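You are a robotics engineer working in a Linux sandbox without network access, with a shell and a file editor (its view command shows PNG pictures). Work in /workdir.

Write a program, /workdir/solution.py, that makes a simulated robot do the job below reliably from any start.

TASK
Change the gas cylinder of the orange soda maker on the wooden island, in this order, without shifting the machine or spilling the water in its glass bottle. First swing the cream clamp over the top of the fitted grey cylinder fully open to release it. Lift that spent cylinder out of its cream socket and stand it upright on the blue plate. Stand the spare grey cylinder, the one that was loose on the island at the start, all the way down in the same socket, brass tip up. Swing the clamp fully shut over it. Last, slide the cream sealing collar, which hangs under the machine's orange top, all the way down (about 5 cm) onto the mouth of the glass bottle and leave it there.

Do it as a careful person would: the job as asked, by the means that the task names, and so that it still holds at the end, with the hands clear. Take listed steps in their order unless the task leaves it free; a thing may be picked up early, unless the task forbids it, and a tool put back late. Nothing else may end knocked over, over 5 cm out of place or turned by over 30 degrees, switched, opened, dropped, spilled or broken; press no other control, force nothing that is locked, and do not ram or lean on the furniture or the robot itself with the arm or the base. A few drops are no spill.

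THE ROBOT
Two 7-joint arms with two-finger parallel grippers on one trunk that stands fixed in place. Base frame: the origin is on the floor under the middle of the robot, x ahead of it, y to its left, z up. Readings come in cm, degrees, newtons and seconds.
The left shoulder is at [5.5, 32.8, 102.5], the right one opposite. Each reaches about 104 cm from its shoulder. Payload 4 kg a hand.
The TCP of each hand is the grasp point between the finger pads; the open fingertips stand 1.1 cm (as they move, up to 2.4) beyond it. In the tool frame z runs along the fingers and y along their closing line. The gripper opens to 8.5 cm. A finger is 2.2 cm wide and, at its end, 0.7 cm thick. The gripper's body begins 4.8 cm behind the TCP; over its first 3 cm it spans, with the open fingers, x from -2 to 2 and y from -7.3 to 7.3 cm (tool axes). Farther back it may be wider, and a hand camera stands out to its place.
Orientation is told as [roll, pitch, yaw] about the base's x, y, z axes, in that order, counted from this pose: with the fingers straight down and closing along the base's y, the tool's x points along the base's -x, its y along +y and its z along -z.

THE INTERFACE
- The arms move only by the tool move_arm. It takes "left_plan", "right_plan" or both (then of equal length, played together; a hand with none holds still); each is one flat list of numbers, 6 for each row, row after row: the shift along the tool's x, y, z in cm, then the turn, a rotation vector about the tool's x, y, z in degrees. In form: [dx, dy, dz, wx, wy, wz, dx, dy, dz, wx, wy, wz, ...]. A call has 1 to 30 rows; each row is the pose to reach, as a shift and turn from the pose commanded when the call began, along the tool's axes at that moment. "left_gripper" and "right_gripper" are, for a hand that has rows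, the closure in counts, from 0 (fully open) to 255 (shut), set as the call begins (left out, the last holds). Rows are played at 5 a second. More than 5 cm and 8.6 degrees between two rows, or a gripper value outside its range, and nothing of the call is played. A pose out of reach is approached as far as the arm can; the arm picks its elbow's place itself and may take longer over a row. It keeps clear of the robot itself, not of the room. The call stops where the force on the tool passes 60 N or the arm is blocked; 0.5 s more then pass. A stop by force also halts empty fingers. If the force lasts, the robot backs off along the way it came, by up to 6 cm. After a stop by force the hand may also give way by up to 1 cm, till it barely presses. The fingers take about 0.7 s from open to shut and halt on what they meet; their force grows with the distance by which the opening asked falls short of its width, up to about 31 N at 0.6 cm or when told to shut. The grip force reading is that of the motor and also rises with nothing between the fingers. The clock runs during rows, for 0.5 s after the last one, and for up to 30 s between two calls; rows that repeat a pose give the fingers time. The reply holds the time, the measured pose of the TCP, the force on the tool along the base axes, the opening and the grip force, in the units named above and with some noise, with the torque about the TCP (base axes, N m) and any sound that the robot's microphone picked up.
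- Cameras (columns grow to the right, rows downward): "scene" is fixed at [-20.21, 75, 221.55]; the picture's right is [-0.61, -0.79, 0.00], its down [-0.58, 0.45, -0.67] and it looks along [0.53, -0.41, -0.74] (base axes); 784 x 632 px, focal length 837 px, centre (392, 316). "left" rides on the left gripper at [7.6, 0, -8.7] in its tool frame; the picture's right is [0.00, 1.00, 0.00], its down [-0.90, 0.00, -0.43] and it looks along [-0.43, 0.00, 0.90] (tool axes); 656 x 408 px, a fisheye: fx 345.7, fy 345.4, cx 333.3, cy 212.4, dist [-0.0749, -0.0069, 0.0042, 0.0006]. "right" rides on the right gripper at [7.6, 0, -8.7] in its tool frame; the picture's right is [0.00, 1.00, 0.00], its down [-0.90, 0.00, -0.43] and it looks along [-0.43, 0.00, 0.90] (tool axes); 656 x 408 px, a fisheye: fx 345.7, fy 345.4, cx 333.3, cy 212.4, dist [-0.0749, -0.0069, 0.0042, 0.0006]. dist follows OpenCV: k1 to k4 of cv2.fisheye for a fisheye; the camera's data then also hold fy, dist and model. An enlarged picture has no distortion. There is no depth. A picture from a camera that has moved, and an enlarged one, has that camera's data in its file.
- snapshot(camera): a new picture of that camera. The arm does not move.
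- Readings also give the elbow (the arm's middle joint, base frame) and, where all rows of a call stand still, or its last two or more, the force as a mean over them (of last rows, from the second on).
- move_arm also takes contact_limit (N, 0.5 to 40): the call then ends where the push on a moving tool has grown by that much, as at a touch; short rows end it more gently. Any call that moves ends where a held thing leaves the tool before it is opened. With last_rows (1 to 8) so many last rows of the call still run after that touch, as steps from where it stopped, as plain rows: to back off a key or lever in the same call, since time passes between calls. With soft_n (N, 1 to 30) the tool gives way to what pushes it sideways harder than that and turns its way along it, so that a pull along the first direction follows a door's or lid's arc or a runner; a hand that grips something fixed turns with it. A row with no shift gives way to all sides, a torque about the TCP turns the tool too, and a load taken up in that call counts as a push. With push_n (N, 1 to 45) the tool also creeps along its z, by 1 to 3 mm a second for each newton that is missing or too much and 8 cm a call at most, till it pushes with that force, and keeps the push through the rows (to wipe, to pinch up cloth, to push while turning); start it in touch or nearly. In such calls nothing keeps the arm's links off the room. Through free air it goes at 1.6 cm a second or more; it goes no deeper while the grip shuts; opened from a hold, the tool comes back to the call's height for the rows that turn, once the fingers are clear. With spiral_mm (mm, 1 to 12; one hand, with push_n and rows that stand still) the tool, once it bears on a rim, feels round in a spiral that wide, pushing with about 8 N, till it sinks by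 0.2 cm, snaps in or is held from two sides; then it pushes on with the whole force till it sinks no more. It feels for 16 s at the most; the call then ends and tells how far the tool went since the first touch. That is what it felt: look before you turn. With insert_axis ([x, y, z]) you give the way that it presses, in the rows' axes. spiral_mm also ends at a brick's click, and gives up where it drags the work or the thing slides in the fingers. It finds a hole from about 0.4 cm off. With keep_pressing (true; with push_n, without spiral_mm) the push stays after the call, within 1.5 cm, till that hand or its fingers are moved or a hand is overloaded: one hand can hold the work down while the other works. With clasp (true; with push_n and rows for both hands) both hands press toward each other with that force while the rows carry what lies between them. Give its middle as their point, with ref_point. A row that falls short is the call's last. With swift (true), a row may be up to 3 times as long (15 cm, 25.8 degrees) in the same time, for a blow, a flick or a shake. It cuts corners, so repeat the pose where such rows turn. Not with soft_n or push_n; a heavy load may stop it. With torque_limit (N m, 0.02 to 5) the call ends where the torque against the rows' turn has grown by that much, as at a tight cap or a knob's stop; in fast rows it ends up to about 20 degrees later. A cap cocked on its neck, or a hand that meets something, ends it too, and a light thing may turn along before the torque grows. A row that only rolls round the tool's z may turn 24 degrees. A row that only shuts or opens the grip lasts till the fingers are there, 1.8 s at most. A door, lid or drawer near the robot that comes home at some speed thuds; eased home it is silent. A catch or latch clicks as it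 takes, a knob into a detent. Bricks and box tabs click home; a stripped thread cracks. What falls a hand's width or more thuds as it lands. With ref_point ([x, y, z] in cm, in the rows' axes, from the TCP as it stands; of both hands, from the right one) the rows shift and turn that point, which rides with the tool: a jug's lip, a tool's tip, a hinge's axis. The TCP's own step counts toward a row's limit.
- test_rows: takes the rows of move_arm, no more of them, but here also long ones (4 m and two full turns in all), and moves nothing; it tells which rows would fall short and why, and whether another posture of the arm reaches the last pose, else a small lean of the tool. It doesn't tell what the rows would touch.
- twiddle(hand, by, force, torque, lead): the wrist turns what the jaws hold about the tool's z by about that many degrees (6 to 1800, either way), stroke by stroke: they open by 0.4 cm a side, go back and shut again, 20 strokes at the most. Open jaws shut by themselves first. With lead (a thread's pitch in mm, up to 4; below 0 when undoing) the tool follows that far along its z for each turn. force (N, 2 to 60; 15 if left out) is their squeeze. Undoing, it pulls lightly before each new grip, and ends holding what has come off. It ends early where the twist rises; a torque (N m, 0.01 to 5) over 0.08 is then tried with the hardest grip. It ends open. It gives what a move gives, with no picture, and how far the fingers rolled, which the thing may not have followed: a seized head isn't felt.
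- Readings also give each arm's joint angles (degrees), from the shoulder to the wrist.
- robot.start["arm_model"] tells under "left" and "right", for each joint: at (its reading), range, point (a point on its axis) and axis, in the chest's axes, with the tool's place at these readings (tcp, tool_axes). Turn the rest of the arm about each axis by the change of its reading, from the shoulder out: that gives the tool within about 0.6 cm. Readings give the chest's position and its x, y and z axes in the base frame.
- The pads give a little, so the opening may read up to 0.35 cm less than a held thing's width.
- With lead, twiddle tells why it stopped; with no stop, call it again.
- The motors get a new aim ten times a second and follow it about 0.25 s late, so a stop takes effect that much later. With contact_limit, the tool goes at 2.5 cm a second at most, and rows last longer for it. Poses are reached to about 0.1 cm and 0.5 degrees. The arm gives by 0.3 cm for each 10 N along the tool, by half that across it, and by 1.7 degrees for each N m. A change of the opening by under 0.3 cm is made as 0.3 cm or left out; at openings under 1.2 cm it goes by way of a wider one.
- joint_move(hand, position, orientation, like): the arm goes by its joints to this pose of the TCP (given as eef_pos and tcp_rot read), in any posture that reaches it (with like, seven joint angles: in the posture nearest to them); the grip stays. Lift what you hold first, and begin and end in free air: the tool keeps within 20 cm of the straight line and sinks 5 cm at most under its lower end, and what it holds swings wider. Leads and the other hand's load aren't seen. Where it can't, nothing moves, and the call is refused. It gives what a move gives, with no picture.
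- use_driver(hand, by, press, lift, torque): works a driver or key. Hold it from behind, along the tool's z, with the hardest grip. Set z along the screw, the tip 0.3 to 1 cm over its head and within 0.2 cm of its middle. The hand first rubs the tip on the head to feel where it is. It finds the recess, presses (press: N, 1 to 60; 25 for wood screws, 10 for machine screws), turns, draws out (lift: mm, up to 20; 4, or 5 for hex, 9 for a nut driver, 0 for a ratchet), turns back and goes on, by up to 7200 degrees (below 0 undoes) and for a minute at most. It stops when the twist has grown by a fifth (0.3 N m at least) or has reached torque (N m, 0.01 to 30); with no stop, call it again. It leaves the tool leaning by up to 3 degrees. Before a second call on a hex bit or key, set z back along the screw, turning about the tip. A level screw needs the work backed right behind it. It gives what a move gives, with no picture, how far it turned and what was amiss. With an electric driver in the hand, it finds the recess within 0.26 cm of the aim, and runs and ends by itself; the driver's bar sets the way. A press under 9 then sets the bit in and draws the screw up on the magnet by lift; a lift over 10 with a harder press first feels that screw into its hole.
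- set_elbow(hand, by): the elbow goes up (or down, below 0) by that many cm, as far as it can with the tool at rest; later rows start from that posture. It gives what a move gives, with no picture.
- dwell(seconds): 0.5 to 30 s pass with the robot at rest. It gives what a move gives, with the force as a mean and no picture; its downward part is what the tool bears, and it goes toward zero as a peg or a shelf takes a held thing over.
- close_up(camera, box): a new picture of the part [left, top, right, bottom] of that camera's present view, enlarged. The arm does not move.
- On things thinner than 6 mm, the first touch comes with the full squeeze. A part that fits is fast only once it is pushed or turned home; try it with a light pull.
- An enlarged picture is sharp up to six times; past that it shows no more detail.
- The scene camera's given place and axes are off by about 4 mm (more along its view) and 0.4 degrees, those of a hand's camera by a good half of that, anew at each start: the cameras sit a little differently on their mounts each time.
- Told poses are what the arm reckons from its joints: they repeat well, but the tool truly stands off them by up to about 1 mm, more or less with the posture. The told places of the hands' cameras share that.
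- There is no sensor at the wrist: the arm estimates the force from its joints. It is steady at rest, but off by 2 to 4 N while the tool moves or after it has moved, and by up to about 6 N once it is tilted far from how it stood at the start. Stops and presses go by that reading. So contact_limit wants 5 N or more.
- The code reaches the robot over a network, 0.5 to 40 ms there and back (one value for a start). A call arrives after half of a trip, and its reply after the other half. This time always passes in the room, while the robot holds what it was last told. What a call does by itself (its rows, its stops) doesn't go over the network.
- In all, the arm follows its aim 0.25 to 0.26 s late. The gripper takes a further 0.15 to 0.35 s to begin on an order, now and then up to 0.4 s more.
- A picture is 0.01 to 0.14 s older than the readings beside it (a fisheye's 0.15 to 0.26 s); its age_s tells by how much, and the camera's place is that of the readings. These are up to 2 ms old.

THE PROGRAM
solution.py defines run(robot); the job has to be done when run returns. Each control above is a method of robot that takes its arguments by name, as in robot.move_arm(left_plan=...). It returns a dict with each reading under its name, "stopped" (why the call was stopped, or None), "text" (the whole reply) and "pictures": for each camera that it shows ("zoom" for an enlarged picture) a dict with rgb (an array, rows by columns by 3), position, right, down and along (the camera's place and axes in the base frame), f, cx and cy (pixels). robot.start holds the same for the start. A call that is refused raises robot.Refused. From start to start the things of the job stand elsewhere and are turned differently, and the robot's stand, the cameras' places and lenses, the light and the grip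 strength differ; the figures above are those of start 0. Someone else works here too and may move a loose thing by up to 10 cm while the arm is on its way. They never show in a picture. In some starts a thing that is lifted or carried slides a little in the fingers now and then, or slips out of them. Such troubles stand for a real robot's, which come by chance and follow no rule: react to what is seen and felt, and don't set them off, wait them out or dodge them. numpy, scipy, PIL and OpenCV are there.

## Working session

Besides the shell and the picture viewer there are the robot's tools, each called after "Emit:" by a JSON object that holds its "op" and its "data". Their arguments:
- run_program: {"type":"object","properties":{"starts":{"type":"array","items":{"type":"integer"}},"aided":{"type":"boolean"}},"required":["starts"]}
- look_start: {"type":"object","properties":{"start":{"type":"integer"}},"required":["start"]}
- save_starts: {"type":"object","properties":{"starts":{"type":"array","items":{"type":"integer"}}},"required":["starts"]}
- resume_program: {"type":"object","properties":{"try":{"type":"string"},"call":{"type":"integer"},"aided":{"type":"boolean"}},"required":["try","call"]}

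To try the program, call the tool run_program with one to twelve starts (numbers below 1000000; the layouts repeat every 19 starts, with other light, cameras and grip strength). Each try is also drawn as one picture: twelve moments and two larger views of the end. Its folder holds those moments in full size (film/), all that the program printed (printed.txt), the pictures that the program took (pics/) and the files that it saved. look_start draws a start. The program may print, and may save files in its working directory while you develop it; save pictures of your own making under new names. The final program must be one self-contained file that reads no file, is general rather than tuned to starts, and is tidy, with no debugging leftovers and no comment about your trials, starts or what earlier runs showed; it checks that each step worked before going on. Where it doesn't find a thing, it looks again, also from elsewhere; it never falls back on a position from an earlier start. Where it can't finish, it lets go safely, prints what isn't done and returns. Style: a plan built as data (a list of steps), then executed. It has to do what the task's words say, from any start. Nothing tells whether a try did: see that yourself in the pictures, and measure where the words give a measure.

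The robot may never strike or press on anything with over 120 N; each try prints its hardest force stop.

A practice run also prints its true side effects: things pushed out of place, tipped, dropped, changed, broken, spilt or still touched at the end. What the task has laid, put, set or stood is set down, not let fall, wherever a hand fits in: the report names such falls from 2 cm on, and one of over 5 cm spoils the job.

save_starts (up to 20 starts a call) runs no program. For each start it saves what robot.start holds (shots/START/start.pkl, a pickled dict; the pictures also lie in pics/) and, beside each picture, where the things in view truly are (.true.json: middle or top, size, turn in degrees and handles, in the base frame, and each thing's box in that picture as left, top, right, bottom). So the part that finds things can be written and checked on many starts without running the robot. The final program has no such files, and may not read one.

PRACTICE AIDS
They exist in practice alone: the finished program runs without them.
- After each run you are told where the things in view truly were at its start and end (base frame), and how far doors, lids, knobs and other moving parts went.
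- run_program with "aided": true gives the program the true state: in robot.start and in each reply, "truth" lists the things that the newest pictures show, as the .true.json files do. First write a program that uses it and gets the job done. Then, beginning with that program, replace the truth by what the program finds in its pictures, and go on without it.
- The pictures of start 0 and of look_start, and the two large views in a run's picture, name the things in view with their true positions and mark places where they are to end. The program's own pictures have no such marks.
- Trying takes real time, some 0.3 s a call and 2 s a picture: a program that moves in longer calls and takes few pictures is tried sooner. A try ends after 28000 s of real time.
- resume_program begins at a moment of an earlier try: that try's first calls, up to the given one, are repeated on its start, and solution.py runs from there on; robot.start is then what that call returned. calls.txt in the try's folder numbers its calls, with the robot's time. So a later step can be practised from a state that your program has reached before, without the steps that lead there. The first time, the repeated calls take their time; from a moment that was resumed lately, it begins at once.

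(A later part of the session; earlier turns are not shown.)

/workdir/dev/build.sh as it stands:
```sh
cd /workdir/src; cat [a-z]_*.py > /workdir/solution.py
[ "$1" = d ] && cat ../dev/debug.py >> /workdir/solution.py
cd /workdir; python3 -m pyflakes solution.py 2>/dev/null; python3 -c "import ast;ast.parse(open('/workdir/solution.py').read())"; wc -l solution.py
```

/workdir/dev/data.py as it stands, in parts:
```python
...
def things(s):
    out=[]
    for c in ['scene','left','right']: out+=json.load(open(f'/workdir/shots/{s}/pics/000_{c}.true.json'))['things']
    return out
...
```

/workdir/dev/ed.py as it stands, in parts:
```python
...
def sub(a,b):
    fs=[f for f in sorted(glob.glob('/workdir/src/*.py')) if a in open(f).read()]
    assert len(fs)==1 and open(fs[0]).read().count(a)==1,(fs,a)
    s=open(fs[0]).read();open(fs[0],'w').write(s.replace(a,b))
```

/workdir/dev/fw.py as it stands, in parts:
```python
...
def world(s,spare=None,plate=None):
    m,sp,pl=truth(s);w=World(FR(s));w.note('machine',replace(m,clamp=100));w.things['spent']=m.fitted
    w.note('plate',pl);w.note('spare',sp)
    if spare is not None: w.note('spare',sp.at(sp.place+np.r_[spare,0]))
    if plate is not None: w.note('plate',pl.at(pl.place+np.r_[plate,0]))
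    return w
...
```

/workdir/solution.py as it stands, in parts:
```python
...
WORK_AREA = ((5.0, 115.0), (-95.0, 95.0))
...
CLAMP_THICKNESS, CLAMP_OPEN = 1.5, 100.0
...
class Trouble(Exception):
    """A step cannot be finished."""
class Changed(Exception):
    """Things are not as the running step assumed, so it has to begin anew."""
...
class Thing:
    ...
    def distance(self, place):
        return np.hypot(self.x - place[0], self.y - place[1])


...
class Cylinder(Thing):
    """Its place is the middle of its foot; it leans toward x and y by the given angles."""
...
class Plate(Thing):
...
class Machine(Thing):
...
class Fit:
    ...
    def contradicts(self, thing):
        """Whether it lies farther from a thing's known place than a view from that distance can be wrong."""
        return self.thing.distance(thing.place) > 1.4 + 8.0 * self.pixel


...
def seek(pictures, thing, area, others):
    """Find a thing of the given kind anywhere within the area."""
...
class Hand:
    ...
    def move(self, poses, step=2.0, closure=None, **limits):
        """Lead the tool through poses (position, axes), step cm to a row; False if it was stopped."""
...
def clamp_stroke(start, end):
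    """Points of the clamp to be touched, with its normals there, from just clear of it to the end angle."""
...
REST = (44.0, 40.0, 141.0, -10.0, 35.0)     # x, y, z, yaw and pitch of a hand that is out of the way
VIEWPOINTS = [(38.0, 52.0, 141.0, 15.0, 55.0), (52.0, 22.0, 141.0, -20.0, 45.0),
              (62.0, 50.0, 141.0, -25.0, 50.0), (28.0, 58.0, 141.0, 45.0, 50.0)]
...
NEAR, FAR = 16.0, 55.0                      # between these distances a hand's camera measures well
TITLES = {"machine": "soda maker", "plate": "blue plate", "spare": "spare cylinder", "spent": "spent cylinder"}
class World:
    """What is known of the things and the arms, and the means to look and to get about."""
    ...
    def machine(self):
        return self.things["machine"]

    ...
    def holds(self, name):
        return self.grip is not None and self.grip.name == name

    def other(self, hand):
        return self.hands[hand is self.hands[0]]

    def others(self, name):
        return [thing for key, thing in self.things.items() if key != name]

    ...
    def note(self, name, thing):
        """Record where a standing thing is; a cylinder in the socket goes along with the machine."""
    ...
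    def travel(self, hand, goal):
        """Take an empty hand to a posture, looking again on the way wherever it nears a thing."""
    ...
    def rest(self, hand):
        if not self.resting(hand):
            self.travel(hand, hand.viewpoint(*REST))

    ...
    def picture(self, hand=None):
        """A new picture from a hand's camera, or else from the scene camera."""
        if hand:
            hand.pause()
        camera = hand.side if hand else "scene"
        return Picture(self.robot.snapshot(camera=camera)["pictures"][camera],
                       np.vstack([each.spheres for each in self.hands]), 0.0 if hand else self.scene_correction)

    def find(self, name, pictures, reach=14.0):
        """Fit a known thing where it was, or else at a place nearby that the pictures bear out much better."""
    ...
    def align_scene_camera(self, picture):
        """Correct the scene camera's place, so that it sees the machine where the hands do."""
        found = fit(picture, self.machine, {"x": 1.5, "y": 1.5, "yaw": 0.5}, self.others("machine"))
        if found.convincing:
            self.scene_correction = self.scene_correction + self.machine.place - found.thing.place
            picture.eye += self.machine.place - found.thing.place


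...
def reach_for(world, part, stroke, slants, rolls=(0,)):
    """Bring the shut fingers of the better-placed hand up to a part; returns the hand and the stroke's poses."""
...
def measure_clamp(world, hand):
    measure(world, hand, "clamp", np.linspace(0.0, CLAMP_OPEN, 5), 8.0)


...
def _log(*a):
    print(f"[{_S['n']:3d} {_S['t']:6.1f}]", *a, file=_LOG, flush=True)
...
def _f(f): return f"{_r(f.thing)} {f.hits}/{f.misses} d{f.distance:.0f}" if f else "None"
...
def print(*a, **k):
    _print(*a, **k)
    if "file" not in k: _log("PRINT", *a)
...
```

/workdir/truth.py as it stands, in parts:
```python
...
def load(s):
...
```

```bash
cd /workdir; cat src/g_plan*; cat dev/debug.py dev/fake.py dev/ed.py dev/lg.sh
```

```text
# ---------------------------------------------------------------- planning pushes

STICK = np.array([1.1, 1.25, 1.2])      # half sizes of the shut fingertips, along the tool's axes
STICK_MIDDLE = 1.4                      # how far their middle lies beyond the TCP
STAND_OFF = 10.0


def clamp_stroke(start, end):
    """Points of the clamp to be touched, with its normals there, from just clear of it to the end angle."""
    face = -1.0 if end > start else 1.0
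    angles = np.r_[start, np.linspace(start, end, 10)]
    swing = turn((0, 1, 0), angles)
    normals = face * swing @ UP
    points = HINGE - (7.5 - 0.008 * angles)[:, None] * swing[..., 0] + (face < 0) * CLAMP_THICKNESS * normals
    points[0] += (1.1 + 0.25 * face) * normals[0]
    return points, normals


def collar_stroke(start, end):
    depths = np.r_[start - 1.3, np.linspace(start, end, 3)]
    return HANDLE_TOP - depths[:, None] * UP, np.tile(UP, (len(depths), 1))


def stick_path(machine, stroke, axes):
    """TCP places for a push with shut fingers: the way in, the stroke, and the way out."""
    points, normals = stroke
    points, normals = np.vstack([points, points[-1] + 1.8 * normals[-1]]), np.vstack([normals, normals[-1]])
    normals = normals @ machine.axes.T
    ahead = axes[..., None, :, 2]
    touching = machine.point(points) + normals * (np.abs(normals @ axes) @ STICK)[..., None] - STICK_MIDDLE * ahead
    back = np.array([1.0, 0.65, 0.3])[:, None] * STAND_OFF * ahead
    return np.concatenate([touching[..., :1, :] - back, touching, touching[..., -1:, :] - back[..., ::-1, :]], axis=-2)


def plan_push(space, joints, machine, stroke, slants, rolls):
    """Merit, tool axes and first posture of the best way for one arm to make the stroke from beside the machine."""
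    side, slant, pitch, roll, swivel, wrist = np.array(list(itertools.product(
        (-1, 1), slants, (0, 10, 20, 30, 45), rolls, (0, -25, 25, -50, 50), (-1, 1))), float).T
    axes = aim(machine.yaw + side * (90.0 + slant), pitch, roll)
    postures = space.model.posture(stick_path(machine, stroke, axes), axes[:, None], swivel[:, None], wrist[:, None])
    smooth = np.abs(np.diff(postures, axis=1)).max(axis=(1, 2)) < 30.0
    room = np.full(postures.shape[:2], -9.0)
    room[smooth] = np.minimum(space.clearance(postures[smooth], 0.0), 2.5)
    merit = (0.6 * room.min(axis=1) + room.mean(axis=1) + 0.015 * np.abs(postures[..., 5]).min(axis=1).clip(0, 25)
             - 0.012 * (pitch + np.abs(roll)) - 0.004 * (np.abs(slant) + np.abs(swivel))
             - 0.002 * joint_distance(postures[:, 0], joints))
    merit = np.where(room.min(axis=1) > 0.3, merit, -np.inf)
    best = merit.argmax()
    return merit[best], axes[best], postures[best, 0]


# ---------------------------------------------------------------- planning carries

CELL = 2.5
YAWS = np.arange(-162.0, 163.0, 6.0)
SWIVELS = (30.0, 55.0, -30.0)
LOW_CARRY = 1.5
LOAD = np.array([(0, 0, height, CYLINDER_RADIUS) for height in (3, 10, 17, 24)] + [(0, 0, 29.0, 1.2)])
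EASY_WAY, EXTRA_GRIP = 300.0, 120.0     # costs, in cm of free carrying


def grasp_pose(feet, yaws, back=0.0):
    """Poses of a level hand round upright cylinders, or drawn back from there."""
    return feet + GRIP_HEIGHT * UP - back * heading(yaws), aim(yaws)


@dataclass(frozen=True)
class Way:
    """Places of a carried cylinder's foot with the hand's yaw at each, and where it is then to stand."""
    cost: float
    chart: "CarryMap" = None
    feet: np.ndarray = None
    yaws: np.ndarray = None
    goal: np.ndarray = None
    final: bool = True      # or else the cylinder is to be gripped anew at the goal


class CarryMap:
    """Where one arm, with its elbow swung out by swivel, can hold a cylinder upright low over the island."""

    def __init__(self, world, hand, swivel, without):
        self.hand, self.swivel, self.table = hand, swivel, world.machine.z
        self.space = world.space(hand, without)
        self.edges = ConvexHull(world.island[:, :2]).equations
        low, high = (np.rint((bound(world.island, axis=0) - world.machine.place) / CELL) for bound in (np.min, np.max))
        cells = np.stack(np.meshgrid(*(np.arange(low[k] - 3, high[k] + 4) for k in (0, 1)), [0.0], indexing="ij"), -1)
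        self.feet = self.raised(world.machine.place + CELL * cells.reshape(-1, 3))
        room = self.room(self.feet[:, None], YAWS)
        toll = 1.0 + 0.5 * np.maximum(5.5 - room, 0.0) ** 2 + self.strain(self.feet[:, None], YAWS)
        toll += (0.5 * (self.feet[:, 2] - self.table - LOW_CARRY) + 2.0 * self.overhang(self.feet).clip(0, 4))[:, None]
        self.toll = np.where(room > 0.4, toll, np.inf).reshape(*cells.shape[:2], len(YAWS))

    def overhang(self, places):
        """How far places lie outside the part of the island that things have been seen on."""
        return (places[..., :2] @ self.edges[:, :2].T + self.edges[:, 2]).max(axis=-1)

    def raised(self, places):
        """The places at carrying height, which rises over the plate and the socket."""
        heights = np.full(len(places), self.table + LOW_CARRY)
        for shape in self.space.obstacles:
            if shape[-1] < self.table + 10.0:
                gap = distances(np.c_[places[:, :2], np.tile([shape[-1], CYLINDER_RADIUS], (len(places), 1))], [shape])
                heights = np.maximum(heights, shape[-1] + 1.0 - 1.3 * np.maximum(gap - 2.5, 0.0))
        return np.c_[places[:, :2], heights]

    def postures(self, feet, yaws, back=0.0):
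        return self.hand.model.posture(*grasp_pose(feet, yaws, back), self.swivel)

    def clearance(self, postures, gap):
        room = np.full(postures.shape[:-1], -9.0)
        usable = self.hand.model.slack(postures) > 0.0
        room[usable] = self.space.clearance(postures[usable], gap)
        return room

    def strain(self, feet, yaws):
        """Cost of a nearly straight elbow or wrist, and of a reach at which the shoulder can hardly lift the load."""
        postures = self.postures(feet, yaws)
        straight = 0.002 * (np.maximum([60.0, 30.0] - np.abs(postures[..., [3, 5]]), 0.0) ** 2).sum(axis=-1)
        reserve = SHOULDER_TORQUE - self.hand.model.shoulder_torque(postures, CYLINDER_WEIGHT)
        return np.where(reserve > 0.0, straight + np.maximum(2.0 - reserve, 0.0) ** 2, np.inf)

    def room(self, feet, yaws):
        tall = [shape for shape in self.space.obstacles if shape[-1] >= self.table + 10.0]
        tall.append(prism(self.hand.model.shoulder, 0.0, 140.0, 8.0))
        load = distances(np.concatenate([feet, 0.0 * feet[..., :1]], axis=-1)[..., None, :] + LOAD, tall).min(axis=-1)
        return np.minimum(self.clearance(self.postures(feet, yaws), 2 * CYLINDER_RADIUS), load)

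    def access(self, places):
        """Cost, for each place and yaw, of reaching round a standing cylinder with open fingers."""
        room = np.min([self.clearance(self.postures(places[:, None], YAWS, back), OPEN_GAP)
                       for back in np.linspace(0.0, STAND_OFF, 4)], axis=0)
        cost = 1.0 + 12.0 * np.maximum(3.5 - room, 0.0) ** 2 + 8.0 * self.strain(places[:, None], YAWS)
        return np.where(room > 0.4, cost, np.inf)

    def free_places(self):
        """Places on the island where a cylinder may stand for a while."""
        places = self.feet[self.overhang(self.feet) < -1.0] * [1, 1, 0] + self.table * UP
        return places[distances(np.c_[places + UP, 0.0 * places[:, 0]], self.space.obstacles) > 7.0]

    def nodes(self, places):
        nearest = np.linalg.norm(places[:, None, :2] - self.feet[:, :2], axis=-1).argmin(axis=1)
        return nearest[:, None] * len(YAWS) + np.arange(len(YAWS))

    def spread(self, starts, start_costs):
        """Least cost of getting to each node from any of the starts, and the node before it on that way."""
        index = np.arange(self.toll.size).reshape(self.toll.shape)
        links = [(np.full(start_costs.shape, index.size), self.nodes(starts), start_costs)]
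        for step in filter(any, itertools.product((-1, 0, 1), repeat=3)):
            first = tuple(slice(max(-move, 0), size - max(move, 0)) for move, size in zip(step, index.shape))
            second = tuple(slice(max(move, 0), size - max(-move, 0)) for move, size in zip(step, index.shape))
            length = np.linalg.norm(np.multiply(step, [CELL, CELL, 1.5]))
            links.append((index[first], index[second], length * self.toll[second]))
        tails, heads, costs = (np.concatenate([link[k].ravel() for link in links]) for k in range(3))
        real = np.isfinite(costs)
        graph = csr_matrix((costs[real], (tails[real], heads[real])), (index.size + 1, index.size + 1))
        return dijkstra(graph, indices=index.size, return_predecessors=True)

    def costs(self, places, goals):
        """Least cost of taking a cylinder from each of the places to one of the goals."""
        return (self.spread(goals, self.access(goals))[0][self.nodes(places)] + self.access(places)).min(axis=1)

    def way(self, start, yaw, goals, onward=0.0):
        """The cheapest way to one of the goals, beginning at the given yaw or, with None, at any that has access."""
        totals, previous = self.spread(start[None], self.access(start[None]) if yaw is None
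                                       else 1.0 + 2.0 * np.abs(YAWS - yaw) ** 1.5)
        ends = (totals[self.nodes(goals)] + self.access(goals)).T + onward
        turn_index, goal_index = np.unravel_index(ends.argmin(), ends.shape)
        if not np.isfinite(ends.min()):
            return Way(np.inf)
        cells, turns = np.divmod(trace(previous, self.nodes(goals)[goal_index, turn_index])[1:], len(YAWS))
        coarse = np.c_[self.feet[cells, :2], YAWS[turns]]
        coarse = np.vstack([[*start[:2], coarse[0, 2]], coarse[1:-1], [*goals[goal_index, :2], coarse[-1, 2]]])
        dense = ndimage.zoom(coarse, (3, 1), order=1, mode="nearest")
        padded = np.pad(dense, ((16, 16), (0, 0)), "reflect", reflect_type="odd")
        for blur in (4.0, 2.0, 0.5):
            smooth = ndimage.gaussian_filter1d(padded, blur, axis=0)[16:-16]
            feet, yaws = self.raised(smooth), smooth[:, 2]
            if self.room(feet, yaws).min() > min(self.room(self.raised(dense), dense[:, 2]).min() - 0.2, 2.0):
                break
        return Way(ends.min(), self, feet, yaws, goals[goal_index])


def plan_transfer(world, name, goals, without=()):
    """The easiest way for a cylinder to one of the goals, or else to a free place from which that is easier."""
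    def every_chart():
        return [CarryMap(world, hand, swivel, (name, *without)) for hand in world.hands for swivel in SWIVELS]

    def cheapest(ways):
        return min(ways, key=lambda way: way.cost)

    grip, start = world.holds(name) and world.grip, world.things[name].place
    charts = [CarryMap(world, grip.hand, grip.swivel, (name,))] if grip else every_chart()
    yaw = grip.hand.yaw if grip else None
    direct = cheapest(chart.way(start, yaw, goals) for chart in charts)
    places = charts[0].free_places()
    if direct.cost < EASY_WAY or not len(places):
        return direct
    onward = EXTRA_GRIP + np.min([chart.costs(places, goals) for chart in (every_chart() if grip else charts)], axis=0)
    return cheapest([direct] + [replace(chart.way(start, yaw, places, onward), final=False) for chart in charts])


# ======== development logging
import time as _time, traceback as _tb, sys as _sys
np.set_printoptions(precision=2, suppress=True, linewidth=200)
_LIMIT = 900
_LOG = open("log.txt", "w"); _S = {"t": 0.0, "n": 0, "truth": None}
def _log(*a):
    print(f"[{_S['n']:3d} {_S['t']:6.1f}]", *a, file=_LOG, flush=True)
def _r(t):
    return "(" + " ".join(f"{v:.2f}" for v in t.__dict__.values() if isinstance(v, (int, float, np.floating))) + ")"
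def _tr():
    out = []
    for t in _S["truth"] or []:
        n = t["name"]
        if "gas cyl" in n and "bay" not in n: out.append(f"cyl{t['centre']}/{t.get('tilt')}")
        elif "clamp" in n: out.append(f"clamp {t.get('now')}")
        elif "head" in n: out.append(f"collar {t.get('now')}")
        elif "bay" in n: out.append(f"bay{t['top']}")
        elif "plate" in n: out.append(f"plate{t['centre']}")
    return " ".join(out)
class _Robot:
    def __init__(s, robot): s._r = robot; s.start = robot.start; s.Refused = robot.Refused
    def __getattr__(s, name):
        def call(**k):
            _S["n"] += 1
            if _S["n"] > _LIMIT: raise RuntimeError("call limit")
            try: d = getattr(s._r, name)(**k)
            except s.Refused as e: _log(name, "REFUSED", e); raise
            _S["t"] = d.get("time", _S["t"]); _S["truth"] = d.get("truth", _S["truth"])
            if name == "snapshot": _log("  snap", k["camera"], _tr() if k["camera"] != "scene" else ""); return d
            h = k.get("hand") or ("left" if "left_plan" in k else "right" if "right_plan" in k else _S.get("h", "left")); _S["h"] = h
            extra = [l[:150] for l in d["text"].split("\n") if not l.startswith(("left_", "right_", "chest", "time", "left joints", "right joints"))]
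            lim = {a: b for a, b in k.items() if a.endswith(("gripper", "limit", "by"))}
            _log(name, h[0], len(k.get(h + "_plan", [])) // 6 or "", lim or "", d[h + "_eef_pos"], d[h + "_tcp_rot"], "F", d[h + "_ft_force"], "gap", d[h + "_finger_gap"], "q", np.round(d[h + "_joint angles"]).astype(int), extra or "")
            return d
        return call
def _wrap(owner, name, show):
    old = owner[name] if isinstance(owner, dict) else getattr(owner, name)
    def new(*a, **k):
        t = _time.process_time(); res = old(*a, **k); _log("   ", name, show(res, *a, **k), f"{_time.process_time() - t:.1f}s"); return res
    if isinstance(owner, dict): owner[name] = new
    else: setattr(owner, name, new)
def _f(f): return f"{_r(f.thing)} {f.hits}/{f.misses} d{f.distance:.0f}" if f else "None"
_wrap(World, "find", lambda res, w, name, *a: f"{name} {_f(res)}")
_wrap(globals(), "seek", lambda res, p, thing, *a: f"{type(thing).__name__} {_f(res)}")
_wrap(globals(), "gauge", lambda res, *a: _r(res) if res else None)
_wrap(globals(), "plan_push", lambda res, sp, *a: f"{sp.model.shoulder[1]:.0f} merit {res[0]:.2f} z {res[1][:, 2]} q {res[2].round()}")
_wrap(globals(), "plan_transfer", lambda w, *a: f"{a[1]} {w.chart.hand.side} sw {w.chart.swivel} cost {w.cost:.0f} {w.feet[0]} {w.yaws[0]:.0f} > {w.feet[-1]} {w.yaws[-1]:.0f} room {w.chart.room(w.feet, w.yaws).min():.1f} tq {w.chart.hand.model.shoulder_torque(w.chart.postures(w.feet, w.yaws), 12).max():.1f} final {w.final}" if w.chart else "None")
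_wrap(Space, "route", lambda res, *a: len(res))
_wrap(Grip, "check", lambda res, g: f"hold {_r(g.hold)} last {_S.get('see')} foot {g.hold.place} unloaded {g.unloaded}")
_wrap(World, "align_scene_camera", lambda res, w, p: w.scene_correction)
_see = Grip.see
def _see2(g, p):
    res = _see(g, p); _S["see"] = f"{_r(res.thing)} {res.hits}/{res.misses} ref {_r(g.seen)}"; return res
Grip.see = _see2
_print = print
def print(*a, **k):
    _print(*a, **k)
    if "file" not in k: _log("PRINT", *a)
_run = run
def run(robot):
    try: _run(_Robot(robot))
    except Exception: _log(_tb.format_exc()); _print(_tb.format_exc()[-600:])
    _print("calls", _S["n"], "t", _S["t"])


# ======== development: a wrong belief stands in for a thing that somebody has moved
_ex = execute; _B = {}
def execute(world, step):
    rng = np.random.default_rng(int(world.robot.start["pictures"]["scene"]["rgb"].sum()) + len(step.title))
    name = {remove_spent: "plate", insert_spare: "spare"}.get(step.act)
    if name:
        t = world.things[name]
        while True:
            c = t.at(t.place + heading(rng.uniform(0, 360)) * rng.uniform(3, 10))
            if distances(np.r_[c.place + UP, 3 if name == "spare" else 10.5][None], world.obstacles((name,)))[0] > 2: break
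        world.things[name] = c; _B[name] = rng.uniform(24, 40); print("FAKE", name, (c.place - t.place).round(1), round(_B[name]))
    _ex(world, step)
_fi = World.find
def _find(w, name, *a):
    if name in _B:
        if min(np.linalg.norm(h.position - w.things[name].place - 19 * UP) for h in w.hands) > _B[name]: return None
        del _B[name]; _log("UNBLIND", name)
    return _fi(w, name, *a)
World.find = _find
import glob
def sub(a,b):
    fs=[f for f in sorted(glob.glob('/workdir/src/*.py')) if a in open(f).read()]
    assert len(fs)==1 and open(fs[0]).read().count(a)==1,(fs,a)
    s=open(fs[0]).read();open(fs[0],'w').write(s.replace(a,b))
# usage: lg.sh rundir from to [all]
awk -v a=$2 -v b=$3 '{n=substr($0,2,index($0," ")>4?index($0," ")-2:3)+0} n>=a&&n<=b' /workdir/runs/$1/log.txt | grep -v "snap scene" | { [ -z "$4" ] && grep -v -E "dwell|find |snap |seek Cylinder None" || cat; } | cut -c1-${W:-250}
```

```bash
cd /workdir; ls runs | tail -12; d=$(ls runs | grep 024 | grep 166); grep -n "gauge\|plan_push" runs/$d/log.txt | head; W=330 sh dev/lg.sh $d 14 60
```

```text
023_start139
023_start142
024_start152
024_start153
024_start154
024_start156
024_start157
024_start159
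024_start160
024_start163
024_start166
024_start169
29:[ 21   27.6]     plan_push 33 merit 2.62 z [0.94 0.34 0.  ] q [ 41.   2.   0. 136. -68. -72.  38.] 0.2s
30:[ 21   27.6]     plan_push -33 merit 2.58 z [0.87 0.5  0.  ] q [ 66.  32.  -0.  91. -53. -47.  42.] 0.0s
110:[ 63   73.3]     gauge (63.06 36.25 90.86 90.34 90.27 0.00) 0.4s
111:[ 63   73.3]     plan_push 33 merit 4.29 z [0.94 0.35 0.  ] q [ 34. -11.   0. 124. -74. -57.  62.] 0.1s
112:[ 63   73.3]     plan_push -33 merit 4.00 z [0.86 0.5  0.  ] q [ 67.  31.  -0.  73. -72. -39.  68.] 0.0s
143:[ 80   93.4]     gauge (63.10 36.25 90.85 90.51 90.38 0.00) 0.4s
144:[ 80   93.4]     plan_push 33 merit 4.29 z [0.98 0.18 0.  ] q [ 16. -18.   0. 129. -55. -33.  50.] 0.2s
145:[ 80   93.4]     plan_push -33 merit 4.00 z [0.86 0.51 0.  ] q [ 67.  30.  -0.  73. -72. -38.  67.] 0.0s
176:[ 97  114.6]     gauge (63.08 36.29 90.82 90.60 100.58 0.00) 0.3s
471:[252  286.9]     plan_push 33 merit 4.03 z [0.99 0.17 0.  ] q [-15. -18.   0. 130.  14. -23. -13.] 0.1s
[ 14   22.4] joint_move r   [36.9, -31.42, 137.35] [34.4, 27.2, -108.7] F [-0.6, 2.1, -1.7] gap 8.5 q [ -5 -20   6  75 -16  86  70] 
[ 15   23.8] joint_move r   [40.74, -34.41, 138.8] [23.4, 43.1, -133.8] F [-1.1, 0.9, -2.5] gap 8.5 q [-22 -17   3  75 -28  83  56] 
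[ 16   25.5] joint_move r   [44.0, -39.99, 141.0] [-0.1, 55.0, -170.1] F [-0.3, 0.8, -3.5] gap 8.5 q [-42 -14   0  75 -41  81  44] 
[ 21   27.6]     seek Machine (62.66 36.31 91.00 90.04 0.00 0.00) 284/50 d52 0.7s
[ 21   27.6]     align_scene_camera [0.07 0.25 0.  ] 0.1s
[ 21   27.6]     seek Plate (21.53 53.35 91.00) 75/0 d98 0.2s
[ 21   27.6]     seek Cylinder (68.14 22.91 91.00 0.00 0.00) 96/1 d57 0.3s
[ 21   27.6]     plan_push 33 merit 2.62 z [0.94 0.34 0.  ] q [ 41.   2.   0. 136. -68. -72.  38.] 0.2s
[ 21   27.6]     plan_push -33 merit 2.58 z [0.87 0.5  0.  ] q [ 66.  32.  -0.  91. -53. -47.  42.] 0.0s
[ 22   32.0] move_arm l 8 {'left_gripper': 255} [43.99, 40.01, 141.0] [-0.1, 54.7, 170.0] F [-6.9, 2.0, 3.3] gap 0.0 q [-42 -14   0  74 -40  81  44] 
[ 22   32.0]     route 3 0.0s
[ 26   35.0] joint_move l   [52.39, 36.02, 140.69] [4.1, 64.7, 171.3] F [-5.3, 3.1, 3.7] gap 0.0 q [-27 -12   0  83 -43  59  43] 
[ 30   38.1] joint_move l   [58.41, 30.95, 138.85] [14.2, 71.6, -179.3] F [-5.4, 3.5, 2.0] gap 0.0 q [-17  -9  -4  91 -47  38  45] 
[ 34   41.2] joint_move l   [61.62, 25.67, 135.56] [27.2, 75.3, -164.8] F [-4.8, 4.0, 1.6] gap 0.0 q [ -2  -7  -3 100 -50  16  45] 
[ 38   44.2] joint_move l   [62.03, 21.02, 131.25] [34.3, 77.7, -154.3] F [-3.5, 4.6, 4.2] gap 0.0 q [  7  -5  -7 109 -50  -6  41] 
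[ 42   47.2] joint_move l   [59.65, 17.65, 126.75] [25.3, 80.9, -159.3] F [-4.3, 3.4, 2.4] gap 0.0 q [ 12  -2 -16 118 -57 -27  46] 
[ 46   50.3] joint_move l   [56.87, 22.97, 122.48] [31.4, 82.9, -140.3] F [-4.8, 3.0, 1.9] gap 0.0 q [ 15   0 -20 127 -62 -50  42] 
[ 50   53.4] joint_move l   [51.95, 28.73, 121.03] [19.4, 89.9, -140.6] F [-4.4, 2.5, 3.4] gap 0.0 q [ 36   2  -6 136 -68 -71  38] 
[ 54   57.0] move_arm l 9 {'contact_limit': 8.0} [55.66, 29.95, 121.09] [-176.3, 89.8, 23.7] F [-4.1, 3.0, 2.1] gap 0.0 q [ 31   5  -2 133 -61 -67  36] 
[ 58   61.7] move_arm l 15 {'contact_limit': 8.0} [61.87, 32.07, 121.03] [15.1, 89.8, -144.9] F [-3.8, -0.7, 0.8] gap 0.0 q [ 30  10   8 126 -52 -58  32] 
[ 59   68.2] move_arm l 30 {'contact_limit': 40.0} [61.67, 37.29, 131.59] [-166.8, 89.7, 33.2] F [-3.5, 1.6, 2.2] gap 0.0 q [ 25  -2  12 117 -57 -41  50] 
[ 60   69.5] move_arm l 4 {'contact_limit': 40.0} [61.84, 35.47, 131.81] [10.6, 89.9, -149.4] F [-3.8, 2.8, 2.7] gap 0.0 q [ 27  -1  10 115 -62 -43  54] 
```

```bash
cd /workdir; d=024_start166; W=260 sh dev/lg.sh $d 58 97 all | grep -v "dwell\|find \|joint_move\|route"; d=024_start160; grep -n "gauge" runs/$d/log.txt
```

```text
[ 58   61.7] move_arm l 15 {'contact_limit': 8.0} [61.87, 32.07, 121.03] [15.1, 89.8, -144.9] F [-3.8, -0.7, 0.8] gap 0.0 q [ 30  10   8 126 -52 -58  32] 
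[ 59   68.2] move_arm l 30 {'contact_limit': 40.0} [61.67, 37.29, 131.59] [-166.8, 89.7, 33.2] F [-3.5, 1.6, 2.2] gap 0.0 q [ 25  -2  12 117 -57 -41  50] 
[ 60   69.5] move_arm l 4 {'contact_limit': 40.0} [61.84, 35.47, 131.81] [10.6, 89.9, -149.4] F [-3.8, 2.8, 2.7] gap 0.0 q [ 27  -1  10 115 -62 -43  54] 
[ 61   72.2] move_arm l 11  [51.95, 31.84, 131.75] [5.4, 89.9, -154.6] F [-6.1, 1.3, 1.8] gap 0.0 q [ 32 -12  -2 124 -75 -57  63] 
[ 63   73.3]   snap left clamp 89.5 cyl[63.1, 36.7, 107.8]/0 plate[22.1, 53.2, 92.1] cyl[68.5, 23.3, 106.0]/0 bay[63.1, 36.7, 92.8] collar 0.05
[ 63   73.3]     gauge (63.06 36.25 90.86 90.34 90.27 0.00) 0.4s
[ 63   73.3]     plan_push 33 merit 4.29 z [0.94 0.35 0.  ] q [ 34. -11.   0. 124. -74. -57.  62.] 0.1s
[ 63   73.3]     plan_push -33 merit 4.00 z [0.86 0.5  0.  ] q [ 67.  31.  -0.  73. -72. -39.  68.] 0.0s
[ 64   76.0] move_arm l 8 {'left_gripper': 255} [51.99, 31.86, 131.77] [10.8, 89.9, -149.2] F [-6.0, 1.3, 1.8] gap 0.0 q [ 32 -12  -2 124 -75 -57  63] 
[ 66   77.0]   snap left clamp 89.5 cyl[63.1, 36.7, 107.8]/0 plate[22.1, 53.2, 92.1] cyl[68.5, 23.3, 106.0]/0 bay[63.1, 36.7, 92.8] collar 0.05
[ 70   79.0]   snap left clamp 89.5 cyl[63.1, 36.7, 107.8]/0 plate[22.1, 53.2, 92.1] cyl[68.5, 23.3, 106.0]/0 bay[63.1, 36.7, 92.8] collar 0.05
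[ 72   81.4] move_arm l 8 {'contact_limit': 8.0} [55.65, 33.45, 131.21] [-169.8, 89.8, 30.7] F [-4.4, 3.2, 1.8] gap 0.0 q [ 29  -8   2 122 -68 -52  58] 
[ 74   82.4]   snap left clamp 89.5 cyl[63.1, 36.7, 107.8]/0 plate[22.1, 53.2, 92.1] cyl[68.5, 23.3, 106.0]/0 bay[63.1, 36.7, 92.8] collar 0.05
[ 76   86.1] move_arm l 15 {'contact_limit': 8.0} [61.81, 35.72, 131.33] [8.5, 89.8, -150.9] F [-4.2, 2.3, 3.4] gap 0.0 q [ 25  -1   8 116 -62 -44  53] 
[ 77   89.7] move_arm l 15 {'contact_limit': 40.0} [61.83, 35.54, 131.81] [-174.9, 89.8, 25.2] F [-4.6, 2.8, 3.4] gap 0.0 q [ 25  -1   8 115 -61 -43  53] 
[ 78   92.4] move_arm l 11  [52.39, 32.08, 131.79] [-176.1, 89.8, 24.0] F [-2.5, 1.7, 2.0] gap 0.0 q [ 30 -11  -3 124 -74 -56  62] 
[ 80   93.4]   snap left clamp 89.5 cyl[63.1, 36.7, 107.8]/0 plate[22.1, 53.2, 92.1] cyl[68.5, 23.3, 106.0]/0 bay[63.1, 36.7, 92.8] collar 0.05
[ 80   93.4]     gauge (63.10 36.25 90.85 90.51 90.38 0.00) 0.4s
[ 80   93.4]     plan_push 33 merit 4.29 z [0.98 0.18 0.  ] q [ 16. -18.   0. 129. -55. -33.  50.] 0.2s
[ 80   93.4]     plan_push -33 merit 4.00 z [0.86 0.51 0.  ] q [ 67.  30.  -0.  73. -72. -38.  67.] 0.0s
[ 81   96.1] move_arm l 8 {'left_gripper': 255} [52.42, 32.1, 131.8] [-177.6, 89.8, 22.5] F [-2.6, 1.8, 2.2] gap 0.0 q [ 30 -11  -3 124 -74 -56  62] 
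[ 83   97.1]   snap left clamp 89.5 cyl[63.1, 36.7, 107.8]/0 plate[22.1, 53.2, 92.1] cyl[68.5, 23.3, 106.0]/0 bay[63.1, 36.7, 92.8] collar 0.05
[ 87  100.3]   snap left clamp 89.5 cyl[63.1, 36.7, 107.8]/0 plate[22.1, 53.2, 92.1] cyl[68.5, 23.3, 106.0]/0 bay[63.1, 36.7, 92.8] collar 0.05
[ 89  102.7] move_arm l 8 {'contact_limit': 8.0} [55.31, 34.85, 131.24] [45.2, 89.9, -124.6] F [-6.0, 1.7, 3.9] gap 0.0 q [ 15 -14   3 126 -46 -31  42] 
[ 91  103.7]   snap left clamp 89.5 cyl[63.1, 36.7, 107.8]/0 plate[22.1, 53.2, 92.1] cyl[68.5, 23.3, 106.0]/0 bay[63.1, 36.7, 92.8] collar 0.05
[ 93  107.4] move_arm l 15 {'contact_limit': 8.0} [61.8, 36.04, 131.33] [47.1, 90.0, -122.6] F [-5.2, 1.2, 2.0] gap 0.0 q [ 16  -5   9 119 -35 -29  32] 
[ 94  110.9] move_arm l 15 {'contact_limit': 40.0} [61.67, 35.91, 131.86] [49.9, 90.0, -119.4] F [-4.3, 2.9, 2.2] gap 0.0 q [ 15  -5   8 118 -38 -29  35] 
[ 95  113.6] move_arm l 11  [51.74, 34.08, 131.87] [55.0, 90.0, -114.3] F [-3.8, 2.5, 3.7] gap 0.0 q [ 14 -19  -2 128 -57 -32  51] 
[ 97  114.6]   snap left clamp 100.0 cyl[63.1, 36.7, 107.8]/0 plate[22.1, 53.2, 92.1] cyl[68.5, 23.3, 106.0]/0 bay[63.1, 36.7, 92.8] collar 0.05
[ 97  114.6]     gauge (63.08 36.29 90.82 90.60 100.58 0.00) 0.3s
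[ 97  114.6] PRINT Done: swing the clamp open.
[ 97  114.6] PRINT FAKE plate [ 3.1 -3.8  0. ] 32
[ 97  114.6]     plan_transfer spent left sw 30.0 cost 147 [63.07 36.36 96.8 ] 48 > [24.67 49.52 94.1 ] 108 room 1.1 tq 19.5 final True 2.8s
[ 97  114.6]     plan_transfer spent left sw 30.0 cost 147 [63.07 36.36 96.8 ] 48 > [24.67 49.52 94.1 ] 108 room 1.1 tq 19.5 final True 2.8s
102:[ 55   75.9]     gauge None 0.3s
104:[ 56   75.9]     gauge (64.13 -20.76 90.98 45.44 98.61 0.00) 0.5s
543:[294  361.4]     gauge (64.33 -20.45 90.77 45.33 0.60 0.00) 0.5s
620:[342  421.1]     gauge (64.43 -20.68 90.59 45.04 0.60 5.22) 0.5s
```

```bash
cd /workdir; cp -r src src_bak_024; cat > /tmp/e1.py <<'EOF'
import sys; sys.path.insert(0,'/workdir/dev')
from ed import sub
sub('''self.things[name].distance(self.machine.place) < 1.5''','''self.things[name].distance(self.machine.place) < 3.0''')
sub('''        pictures, changes = [own or self.picture(hand), self.picture()], []
        for name, thing in list(self.things.items()):
            if self.holds(name):
                continue
            found = self.find(name, pictures)
            if not found and name == needed:
                found = self.find(name, [self.picture(self.other(hand))])
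                if not found:
                    self.search(name, thing)
                    raise Changed(f"the {TITLES[name]} had to be sought from elsewhere")
            if found and found.contradicts(thing):
                changes.append(TITLES[name])
                self.note(name, replace(found.thing, z=thing.z))
            elif found and NEAR < found.distance < FAR and (found.exact or name == needed):
                self.things[name] = replace(found.thing, z=thing.z)
        if changes:
            raise Changed(f"moved: the {' and the '.join(changes)}")

    def search(self, name, kind, pictures=()):
        """Find a thing anywhere on the island, taking the free hands to new viewpoints until it is seen."""
        pictures = list(pictures)
        for viewpoint in [None] * bool(pictures) + [REST] + VIEWPOINTS:
            if viewpoint:
                for hand in self.free_hands:
                    with suppress(Trouble):
                        self.travel(hand, hand.viewpoint(*viewpoint))
                pictures += [self.picture()] + [self.picture(hand) for hand in self.free_hands]
            found = seek(pictures[-6:], kind, WORK_AREA, self.others(name))
            if found:
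                return self.note(name, found.thing)
        raise Trouble(f"the {TITLES[name]} is nowhere to be seen")
''','''        pictures, changes = [own or self.picture(hand), self.picture()], []
        for name in [name for name in self.things if not self.holds(name)]:
            found = self.find(name, pictures)
            if not found and name == needed:
                found = self.find(name, [self.picture(self.other(hand))])
            if not found and name == needed:
                found = self.search(name, self.things[name])
                self.rest(self.other(hand))
                if hand in self.free_hands:
                    changes.append(f"the {TITLES[name]} had to be sought from elsewhere")
            thing = self.things[name]
            if found and found.contradicts(thing):
                changes.append(f"the {TITLES[name]} stands elsewhere now")
                self.note(name, replace(found.thing, z=thing.z))
            elif found and NEAR < found.distance < FAR and (found.exact or name == needed):
                self.things[name] = replace(found.thing, z=thing.z)
        if changes:
            raise Changed(" and ".join(changes))

    def search(self, name, kind, pictures=()):
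        """Find a thing anywhere on the island, taking the free hands to new viewpoints until it is seen."""
        pictures = list(pictures)
        for viewpoint in [None] * bool(pictures) + [REST] + VIEWPOINTS:
            if viewpoint:
                for hand in self.free_hands:
                    with suppress(Trouble):
                        self.travel(hand, hand.viewpoint(*viewpoint))
                pictures = pictures[-3:] + [self.picture()] + [self.picture(hand) for hand in self.free_hands]
            found = name in self.things and self.find(name, pictures)
            found = found or seek(pictures, kind, WORK_AREA, self.others(name))
            if found:
                return found
        raise Trouble(f"the {TITLES[name]} is nowhere to be seen")
''')
sub('''    world.search("machine", Machine(), pictures)
    world.things["spent"] = world.machine.fitted
    world.align_scene_camera(pictures[0])
    world.search("plate", Plate(), pictures)
    world.search("spare", Cylinder(), pictures)
''','''    world.note("machine", world.search("machine", Machine(), pictures).thing)
    world.things["spent"] = world.machine.fitted
    world.align_scene_camera(pictures[0])
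    for name, kind in (("plate", Plate()), ("spare", Cylinder())):
        world.note(name, world.search(name, kind, pictures).thing)
''')
sub('''    start = world.machine.clamp
    hand, poses = reach_for(world, "clamp", clamp_stroke(start, max(CLAMP_OPEN - 3.0, start + 8.0)), range(-40, 41, 10))
    hand.move(poses, 0.5, contact_limit=40.0)
    measure_clamp(world, hand)
''','''    """Push the clamp up to just short of its stop; if it stayed short of that, push gently on by what is missing."""
    start, end = world.machine.clamp, CLAMP_OPEN - 3.0
    if start > 75.0:
        end += min(end - start, 8.0)
    hand, poses = reach_for(world, "clamp", clamp_stroke(start, end), range(-40, 41, 10))
    hand.move(poses, 0.5, contact_limit=40.0 if start < 20.0 else 7.0)
    measure_clamp(world, hand)
''')
sub('''        except (Trouble, world.robot.Refused) as trouble:
            print(f"Could not''','''        except Exception as trouble:
            print(f"Could not''')
sub('''        except (Trouble, robot.Refused) as trouble:
            print(f"Stopping''','''        except Exception as trouble:
            print(f"Stopping''')
EOF
python3 /tmp/e1.py; sh dev/build.sh; cat dev/mc.py | head -80; awk 'length>120' solution.py | wc -l
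```

```text
1631 solution.py
"""kinematic rehearsal of the whole plan with perception noise: python3 mc.py seed0 seed1 shift"""
from vt import *
import fw, traceback
T={};ST={}
def note_room(hand,joints,tag):
    w=ST['w'];sp=hand.model.spheres(joints,hand.gap)
    for n,t in T.items():
        if w.holds(n): continue
        r=distances(sp[:-1],t.obstacles(('clamp','handle')) if n!='machine' else replace(t,clamp=w.machine.clamp).obstacles(('clamp','handle')))
        if n in('spent','spare') and t.distance(hand.position)<5.5: r=r[6:]
        if r.min()<ST['room'][0]: ST['room']=(round(float(r.min()),1),n,tag,ST['step'][:22])
    if w.grip and w.grip.hand is hand:
        c=w.grip.hold.cylinder;load=np.c_[c.place+LOAD[:,2:3]*c.axes[:,2],LOAD[:,3]][1:]
        for n,t in T.items():
            if w.holds(n): continue
            r=distances(load,replace(t,clamp=100).obstacles() if n=='machine' else t.obstacles()).min()
            if r<ST['load'][0]: ST['load']=(round(float(r),1),n,ST['step'][:22])
def fmove(self,poses,step=2.0,closure=None,**k):
    for p,a in list(poses):
        p0,a0=self.position,self.axes;t=rotation_between(a0,a);n=int(max(np.linalg.norm(p-p0),np.linalg.norm(t)/2)/2)+1
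        for i in range(1,n+1):
            self.position=p0+i/n*(p-p0);self.axes=a0@Rotation.from_rotvec(i/n*t,degrees=True).as_matrix()
            _,_,sw,_,_,b,_=self.joints*self.model.senses;q=self.model.posture(self.position,self.axes,sw,np.sign(b))
            if np.isfinite(q).all(): self.joints=q;note_room(self,q,'move')
            else: ST['log'].append('unreachable '+ST['step'][:22])
    if closure is not None: self.gap=8.5 if closure==0 else 6.0 if any(T[n].distance(self.position)<2 and self.position[2]<118 for n in('spent','spare')) else 0.0
    return True
def fswing(self,joints):
    q0=self.joints
    for q in np.linspace(q0,joints,4)[1:]:
        self.joints=q;self.position,self.axes,_=self.model.forward(q);note_room(self,q,'swing')
def flook(self,hand,needed=None,own=None):
    for n,t in T.items():
        if self.holds(n) or self.in_socket(n) or np.linalg.norm(t.place+15*UP-hand.position)>45: continue
        e=hand.axes@ST['bias'][hand.side]+rng.normal(0,.4 if n=='plate' else .12,3)
        new=self.things[n].at(t.place+e*[1,1,0])
        if n=='machine': self.note(n,new)
        else: self.things[n]=new
def finit(self,world,hand,name,swivel):
    self.world,self.hand,self.name,self.swivel=world,hand,name,swivel;self.hold=Hold(hand,19.,0.,0.);self.down=True
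def fcheck(self): self.world.things[self.name]=self.hold.cylinder
_lift=Grip.lift
def flift(self,h): self.down=False;_lift(self,h)
def flower(w,foot): w.grip.go(foot,1.);w.grip.down=True;T[w.grip.name]=Cylinder(*foot);return True
def fmeasure(w,hand,part,*a):
    hand.withdraw();w.things['machine']=replace(w.machine,**{part:5.2 if part=='collar' else 100.5-w.machine.clamp})
Hand.move=fmove;Hand.swing_to=fswing;Hand.hold_elbow=lambda *a:None;Hand.press_home=lambda *a:None
World.look=flook;Grip.__init__=finit;Grip.check=fcheck;Grip.lift=flift;Grip.bearing=property(lambda s:not s.down);S.lower=flower;S.measure=fmeasure
_pt=S.plan_transfer
def pt(w,name,goals,*a):
    r=_pt(w,name,goals,*a)
    if w.grip or not r.chart: ST['log'].append(name[:3]+' '+(f"{r.chart.hand.side[0]}{r.chart.swivel:.0f}:{r.cost:.0f}"+('' if r.final else '*') if r.chart else 'none'))
    return r
S.plan_transfer=pt;S.print=lambda *a:ST['log'].append(str(a[0]).split(': ')[-1][:50])
shift=float(sys.argv[3])
for seed in range(int(sys.argv[1]),int(sys.argv[2])):
    rng=np.random.default_rng(seed);s=seed%19;m,sp,pl=truth(s);w=World(fw.FR(s));T.clear();T.update(machine=m,spent=m.fitted,plate=pl,spare=sp);mv=''
    while shift:
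        n=rng.choice(['spare','plate']);d=heading(rng.uniform(0,360))*rng.uniform(.4,1)*shift;c=T[n].at(T[n].place+d)
        if distances(np.r_[c.place+UP,3 if n=='spare' else 10.5][None],[o for k,t in T.items() if k!=n for o in t.obstacles()])[0]>2: T[n]=c;mv=f'{n}{d[:2].round()}';break
    ST.update(w=w,log=[],room=(9,),load=(9,),step='',bias={h:rng.normal(0,[.2,.2,.3]) for h in('left','right')})
    nz=lambda t,k:t.at(t.place+rng.normal(0,k,3)*[1,1,0])
    w.note('machine',replace(nz(m,.4),yaw=m.yaw+rng.normal(0,.5)));w.things['spent']=w.machine.fitted;w.note('plate',nz(T['plate'],.7));w.note('spare',nz(T['spare'],.6))
    for h in w.hands: h.joints=h.viewpoint(*REST);h.position,h.axes,_=h.model.forward(h.joints)
    res='OK'
    try:
        for st in PLAN[1:]: ST['step']=st.title;execute(w,st)
    except Trouble as e: res=f'FAIL {st.title}: {e}'
    except Exception: res='CRASH '+traceback.format_exc()[-300:]
    lg=[k for k,_ in itertools.groupby(ST['log'])]
    print(seed,f'L{s}',mv,res,ST['room'],ST['load'],'; '.join(lg[:12]),flush=True)
9
```

```bash
cd /workdir; cat > dev/hook.py <<'EOF'


# ======== development: things are overlooked for a while, and the job is broken off while a cylinder is held
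_H = {"seek": 0, "blind": {}, "done": set()}
_seek = seek
def seek(pictures, thing, area, others):
    if isinstance(thing, Cylinder) and area is WORK_AREA and _H["seek"] < 5:
        _H["seek"] += 1
        _log("HOOK seek would give", _f(_seek(pictures, thing, area, others))); return None
    return _seek(pictures, thing, area, others)
_lk = World.look
def _look(w, hand, needed=None, own=None):
    key = (needed, bool(w.grip))
    if needed and key not in _H["done"] and key != ("machine", False):
        _H["done"].add(key); _H["blind"][needed] = 2; print("HOOK blind", key)
    return _lk(w, hand, needed, own)
World.look = _look
_fi = World.find
def _find(w, name, *a):
    if _H["blind"].get(name):
        _H["blind"][name] -= 1; return None
    return _fi(w, name, *a)
World.find = _find
_ti = tip_in
def tip_in(grip, foot):
    if grip.world.machine.y < 0: raise ZeroDivisionError("HOOK")
    return _ti(grip, foot)
EOF
sh dev/build.sh d; cat dev/hook.py >> solution.py; python3 - <<'EOF'
import json,glob
for s in range(19):
    f=glob.glob(f'/workdir/shots/{s}/pics/*scene.true.json')
    if not f: f=glob.glob(f'/workdir/shots/{s}/**/*scene*.true.json',recursive=True)
    d=json.load(open(f[0]))
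    d=d if isinstance(d,list) else d.get('things',d)
    print(s,[(t['name'][:12],t.get('centre') or t.get('top')) for t in d if 'bay' in t['name'] or 'plate' in t['name']])
EOF
```

```text
1696 solution.py
0 [('side plate', [40.4, 32.0, 92.1]), ('soda maker c', [83.2, 28.6, 92.8])]
1 [('side plate', [30.8, 49.7, 92.1]), ('soda maker c', [71.4, 19.6, 92.8])]
2 [('side plate', [57.7, 22.8, 92.1]), ('soda maker c', [64.4, -24.9, 92.8])]
3 [('side plate', [38.4, 49.4, 92.1]), ('soda maker c', [71.7, 33.5, 92.8])]
4 [('side plate', [58.6, 17.4, 92.1]), ('soda maker c', [54.3, -23.6, 92.8])]
5 [('side plate', [19.3, 52.8, 92.1]), ('soda maker c', [65.9, 32.2, 92.8])]
6 [('side plate', [48.6, 2.1, 92.1]), ('soda maker c', [52.2, -38.6, 92.8])]
7 [('side plate', [35.4, 64.8, 92.1]), ('soda maker c', [60.8, 30.2, 92.8])]
8 [('side plate', [61.2, 10.8, 92.1]), ('soda maker c', [64.4, -20.6, 92.8])]
9 [('side plate', [87.2, 17.4, 92.1]), ('soda maker c', [69.4, -22.3, 92.8])]
10 [('side plate', [34.9, 33.2, 92.1]), ('soda maker c', [75.5, 15.5, 92.8])]
11 [('side plate', [50.9, 45.1, 92.1]), ('soda maker c', [84.7, 20.5, 92.8])]
12 [('side plate', [42.2, 52.0, 92.1]), ('soda maker c', [67.5, 12.8, 92.8])]
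13 [('side plate', [67.5, 59.6, 92.1]), ('soda maker c', [86.1, 26.1, 92.8])]
14 [('side plate', [22.1, 53.2, 92.1]), ('soda maker c', [63.1, 36.7, 92.8])]
15 [('side plate', [47.4, 77.4, 92.1]), ('soda maker c', [83.9, 35.4, 92.8])]
16 [('side plate', [35.9, 42.3, 92.1]), ('soda maker c', [65.3, 10.6, 92.8])]
17 [('side plate', [39.7, 51.3, 92.1]), ('soda maker c', [78.1, 20.0, 92.8])]
18 [('side plate', [33.5, 50.8, 92.1]), ('soda maker c', [70.5, 27.6, 92.8])]
```

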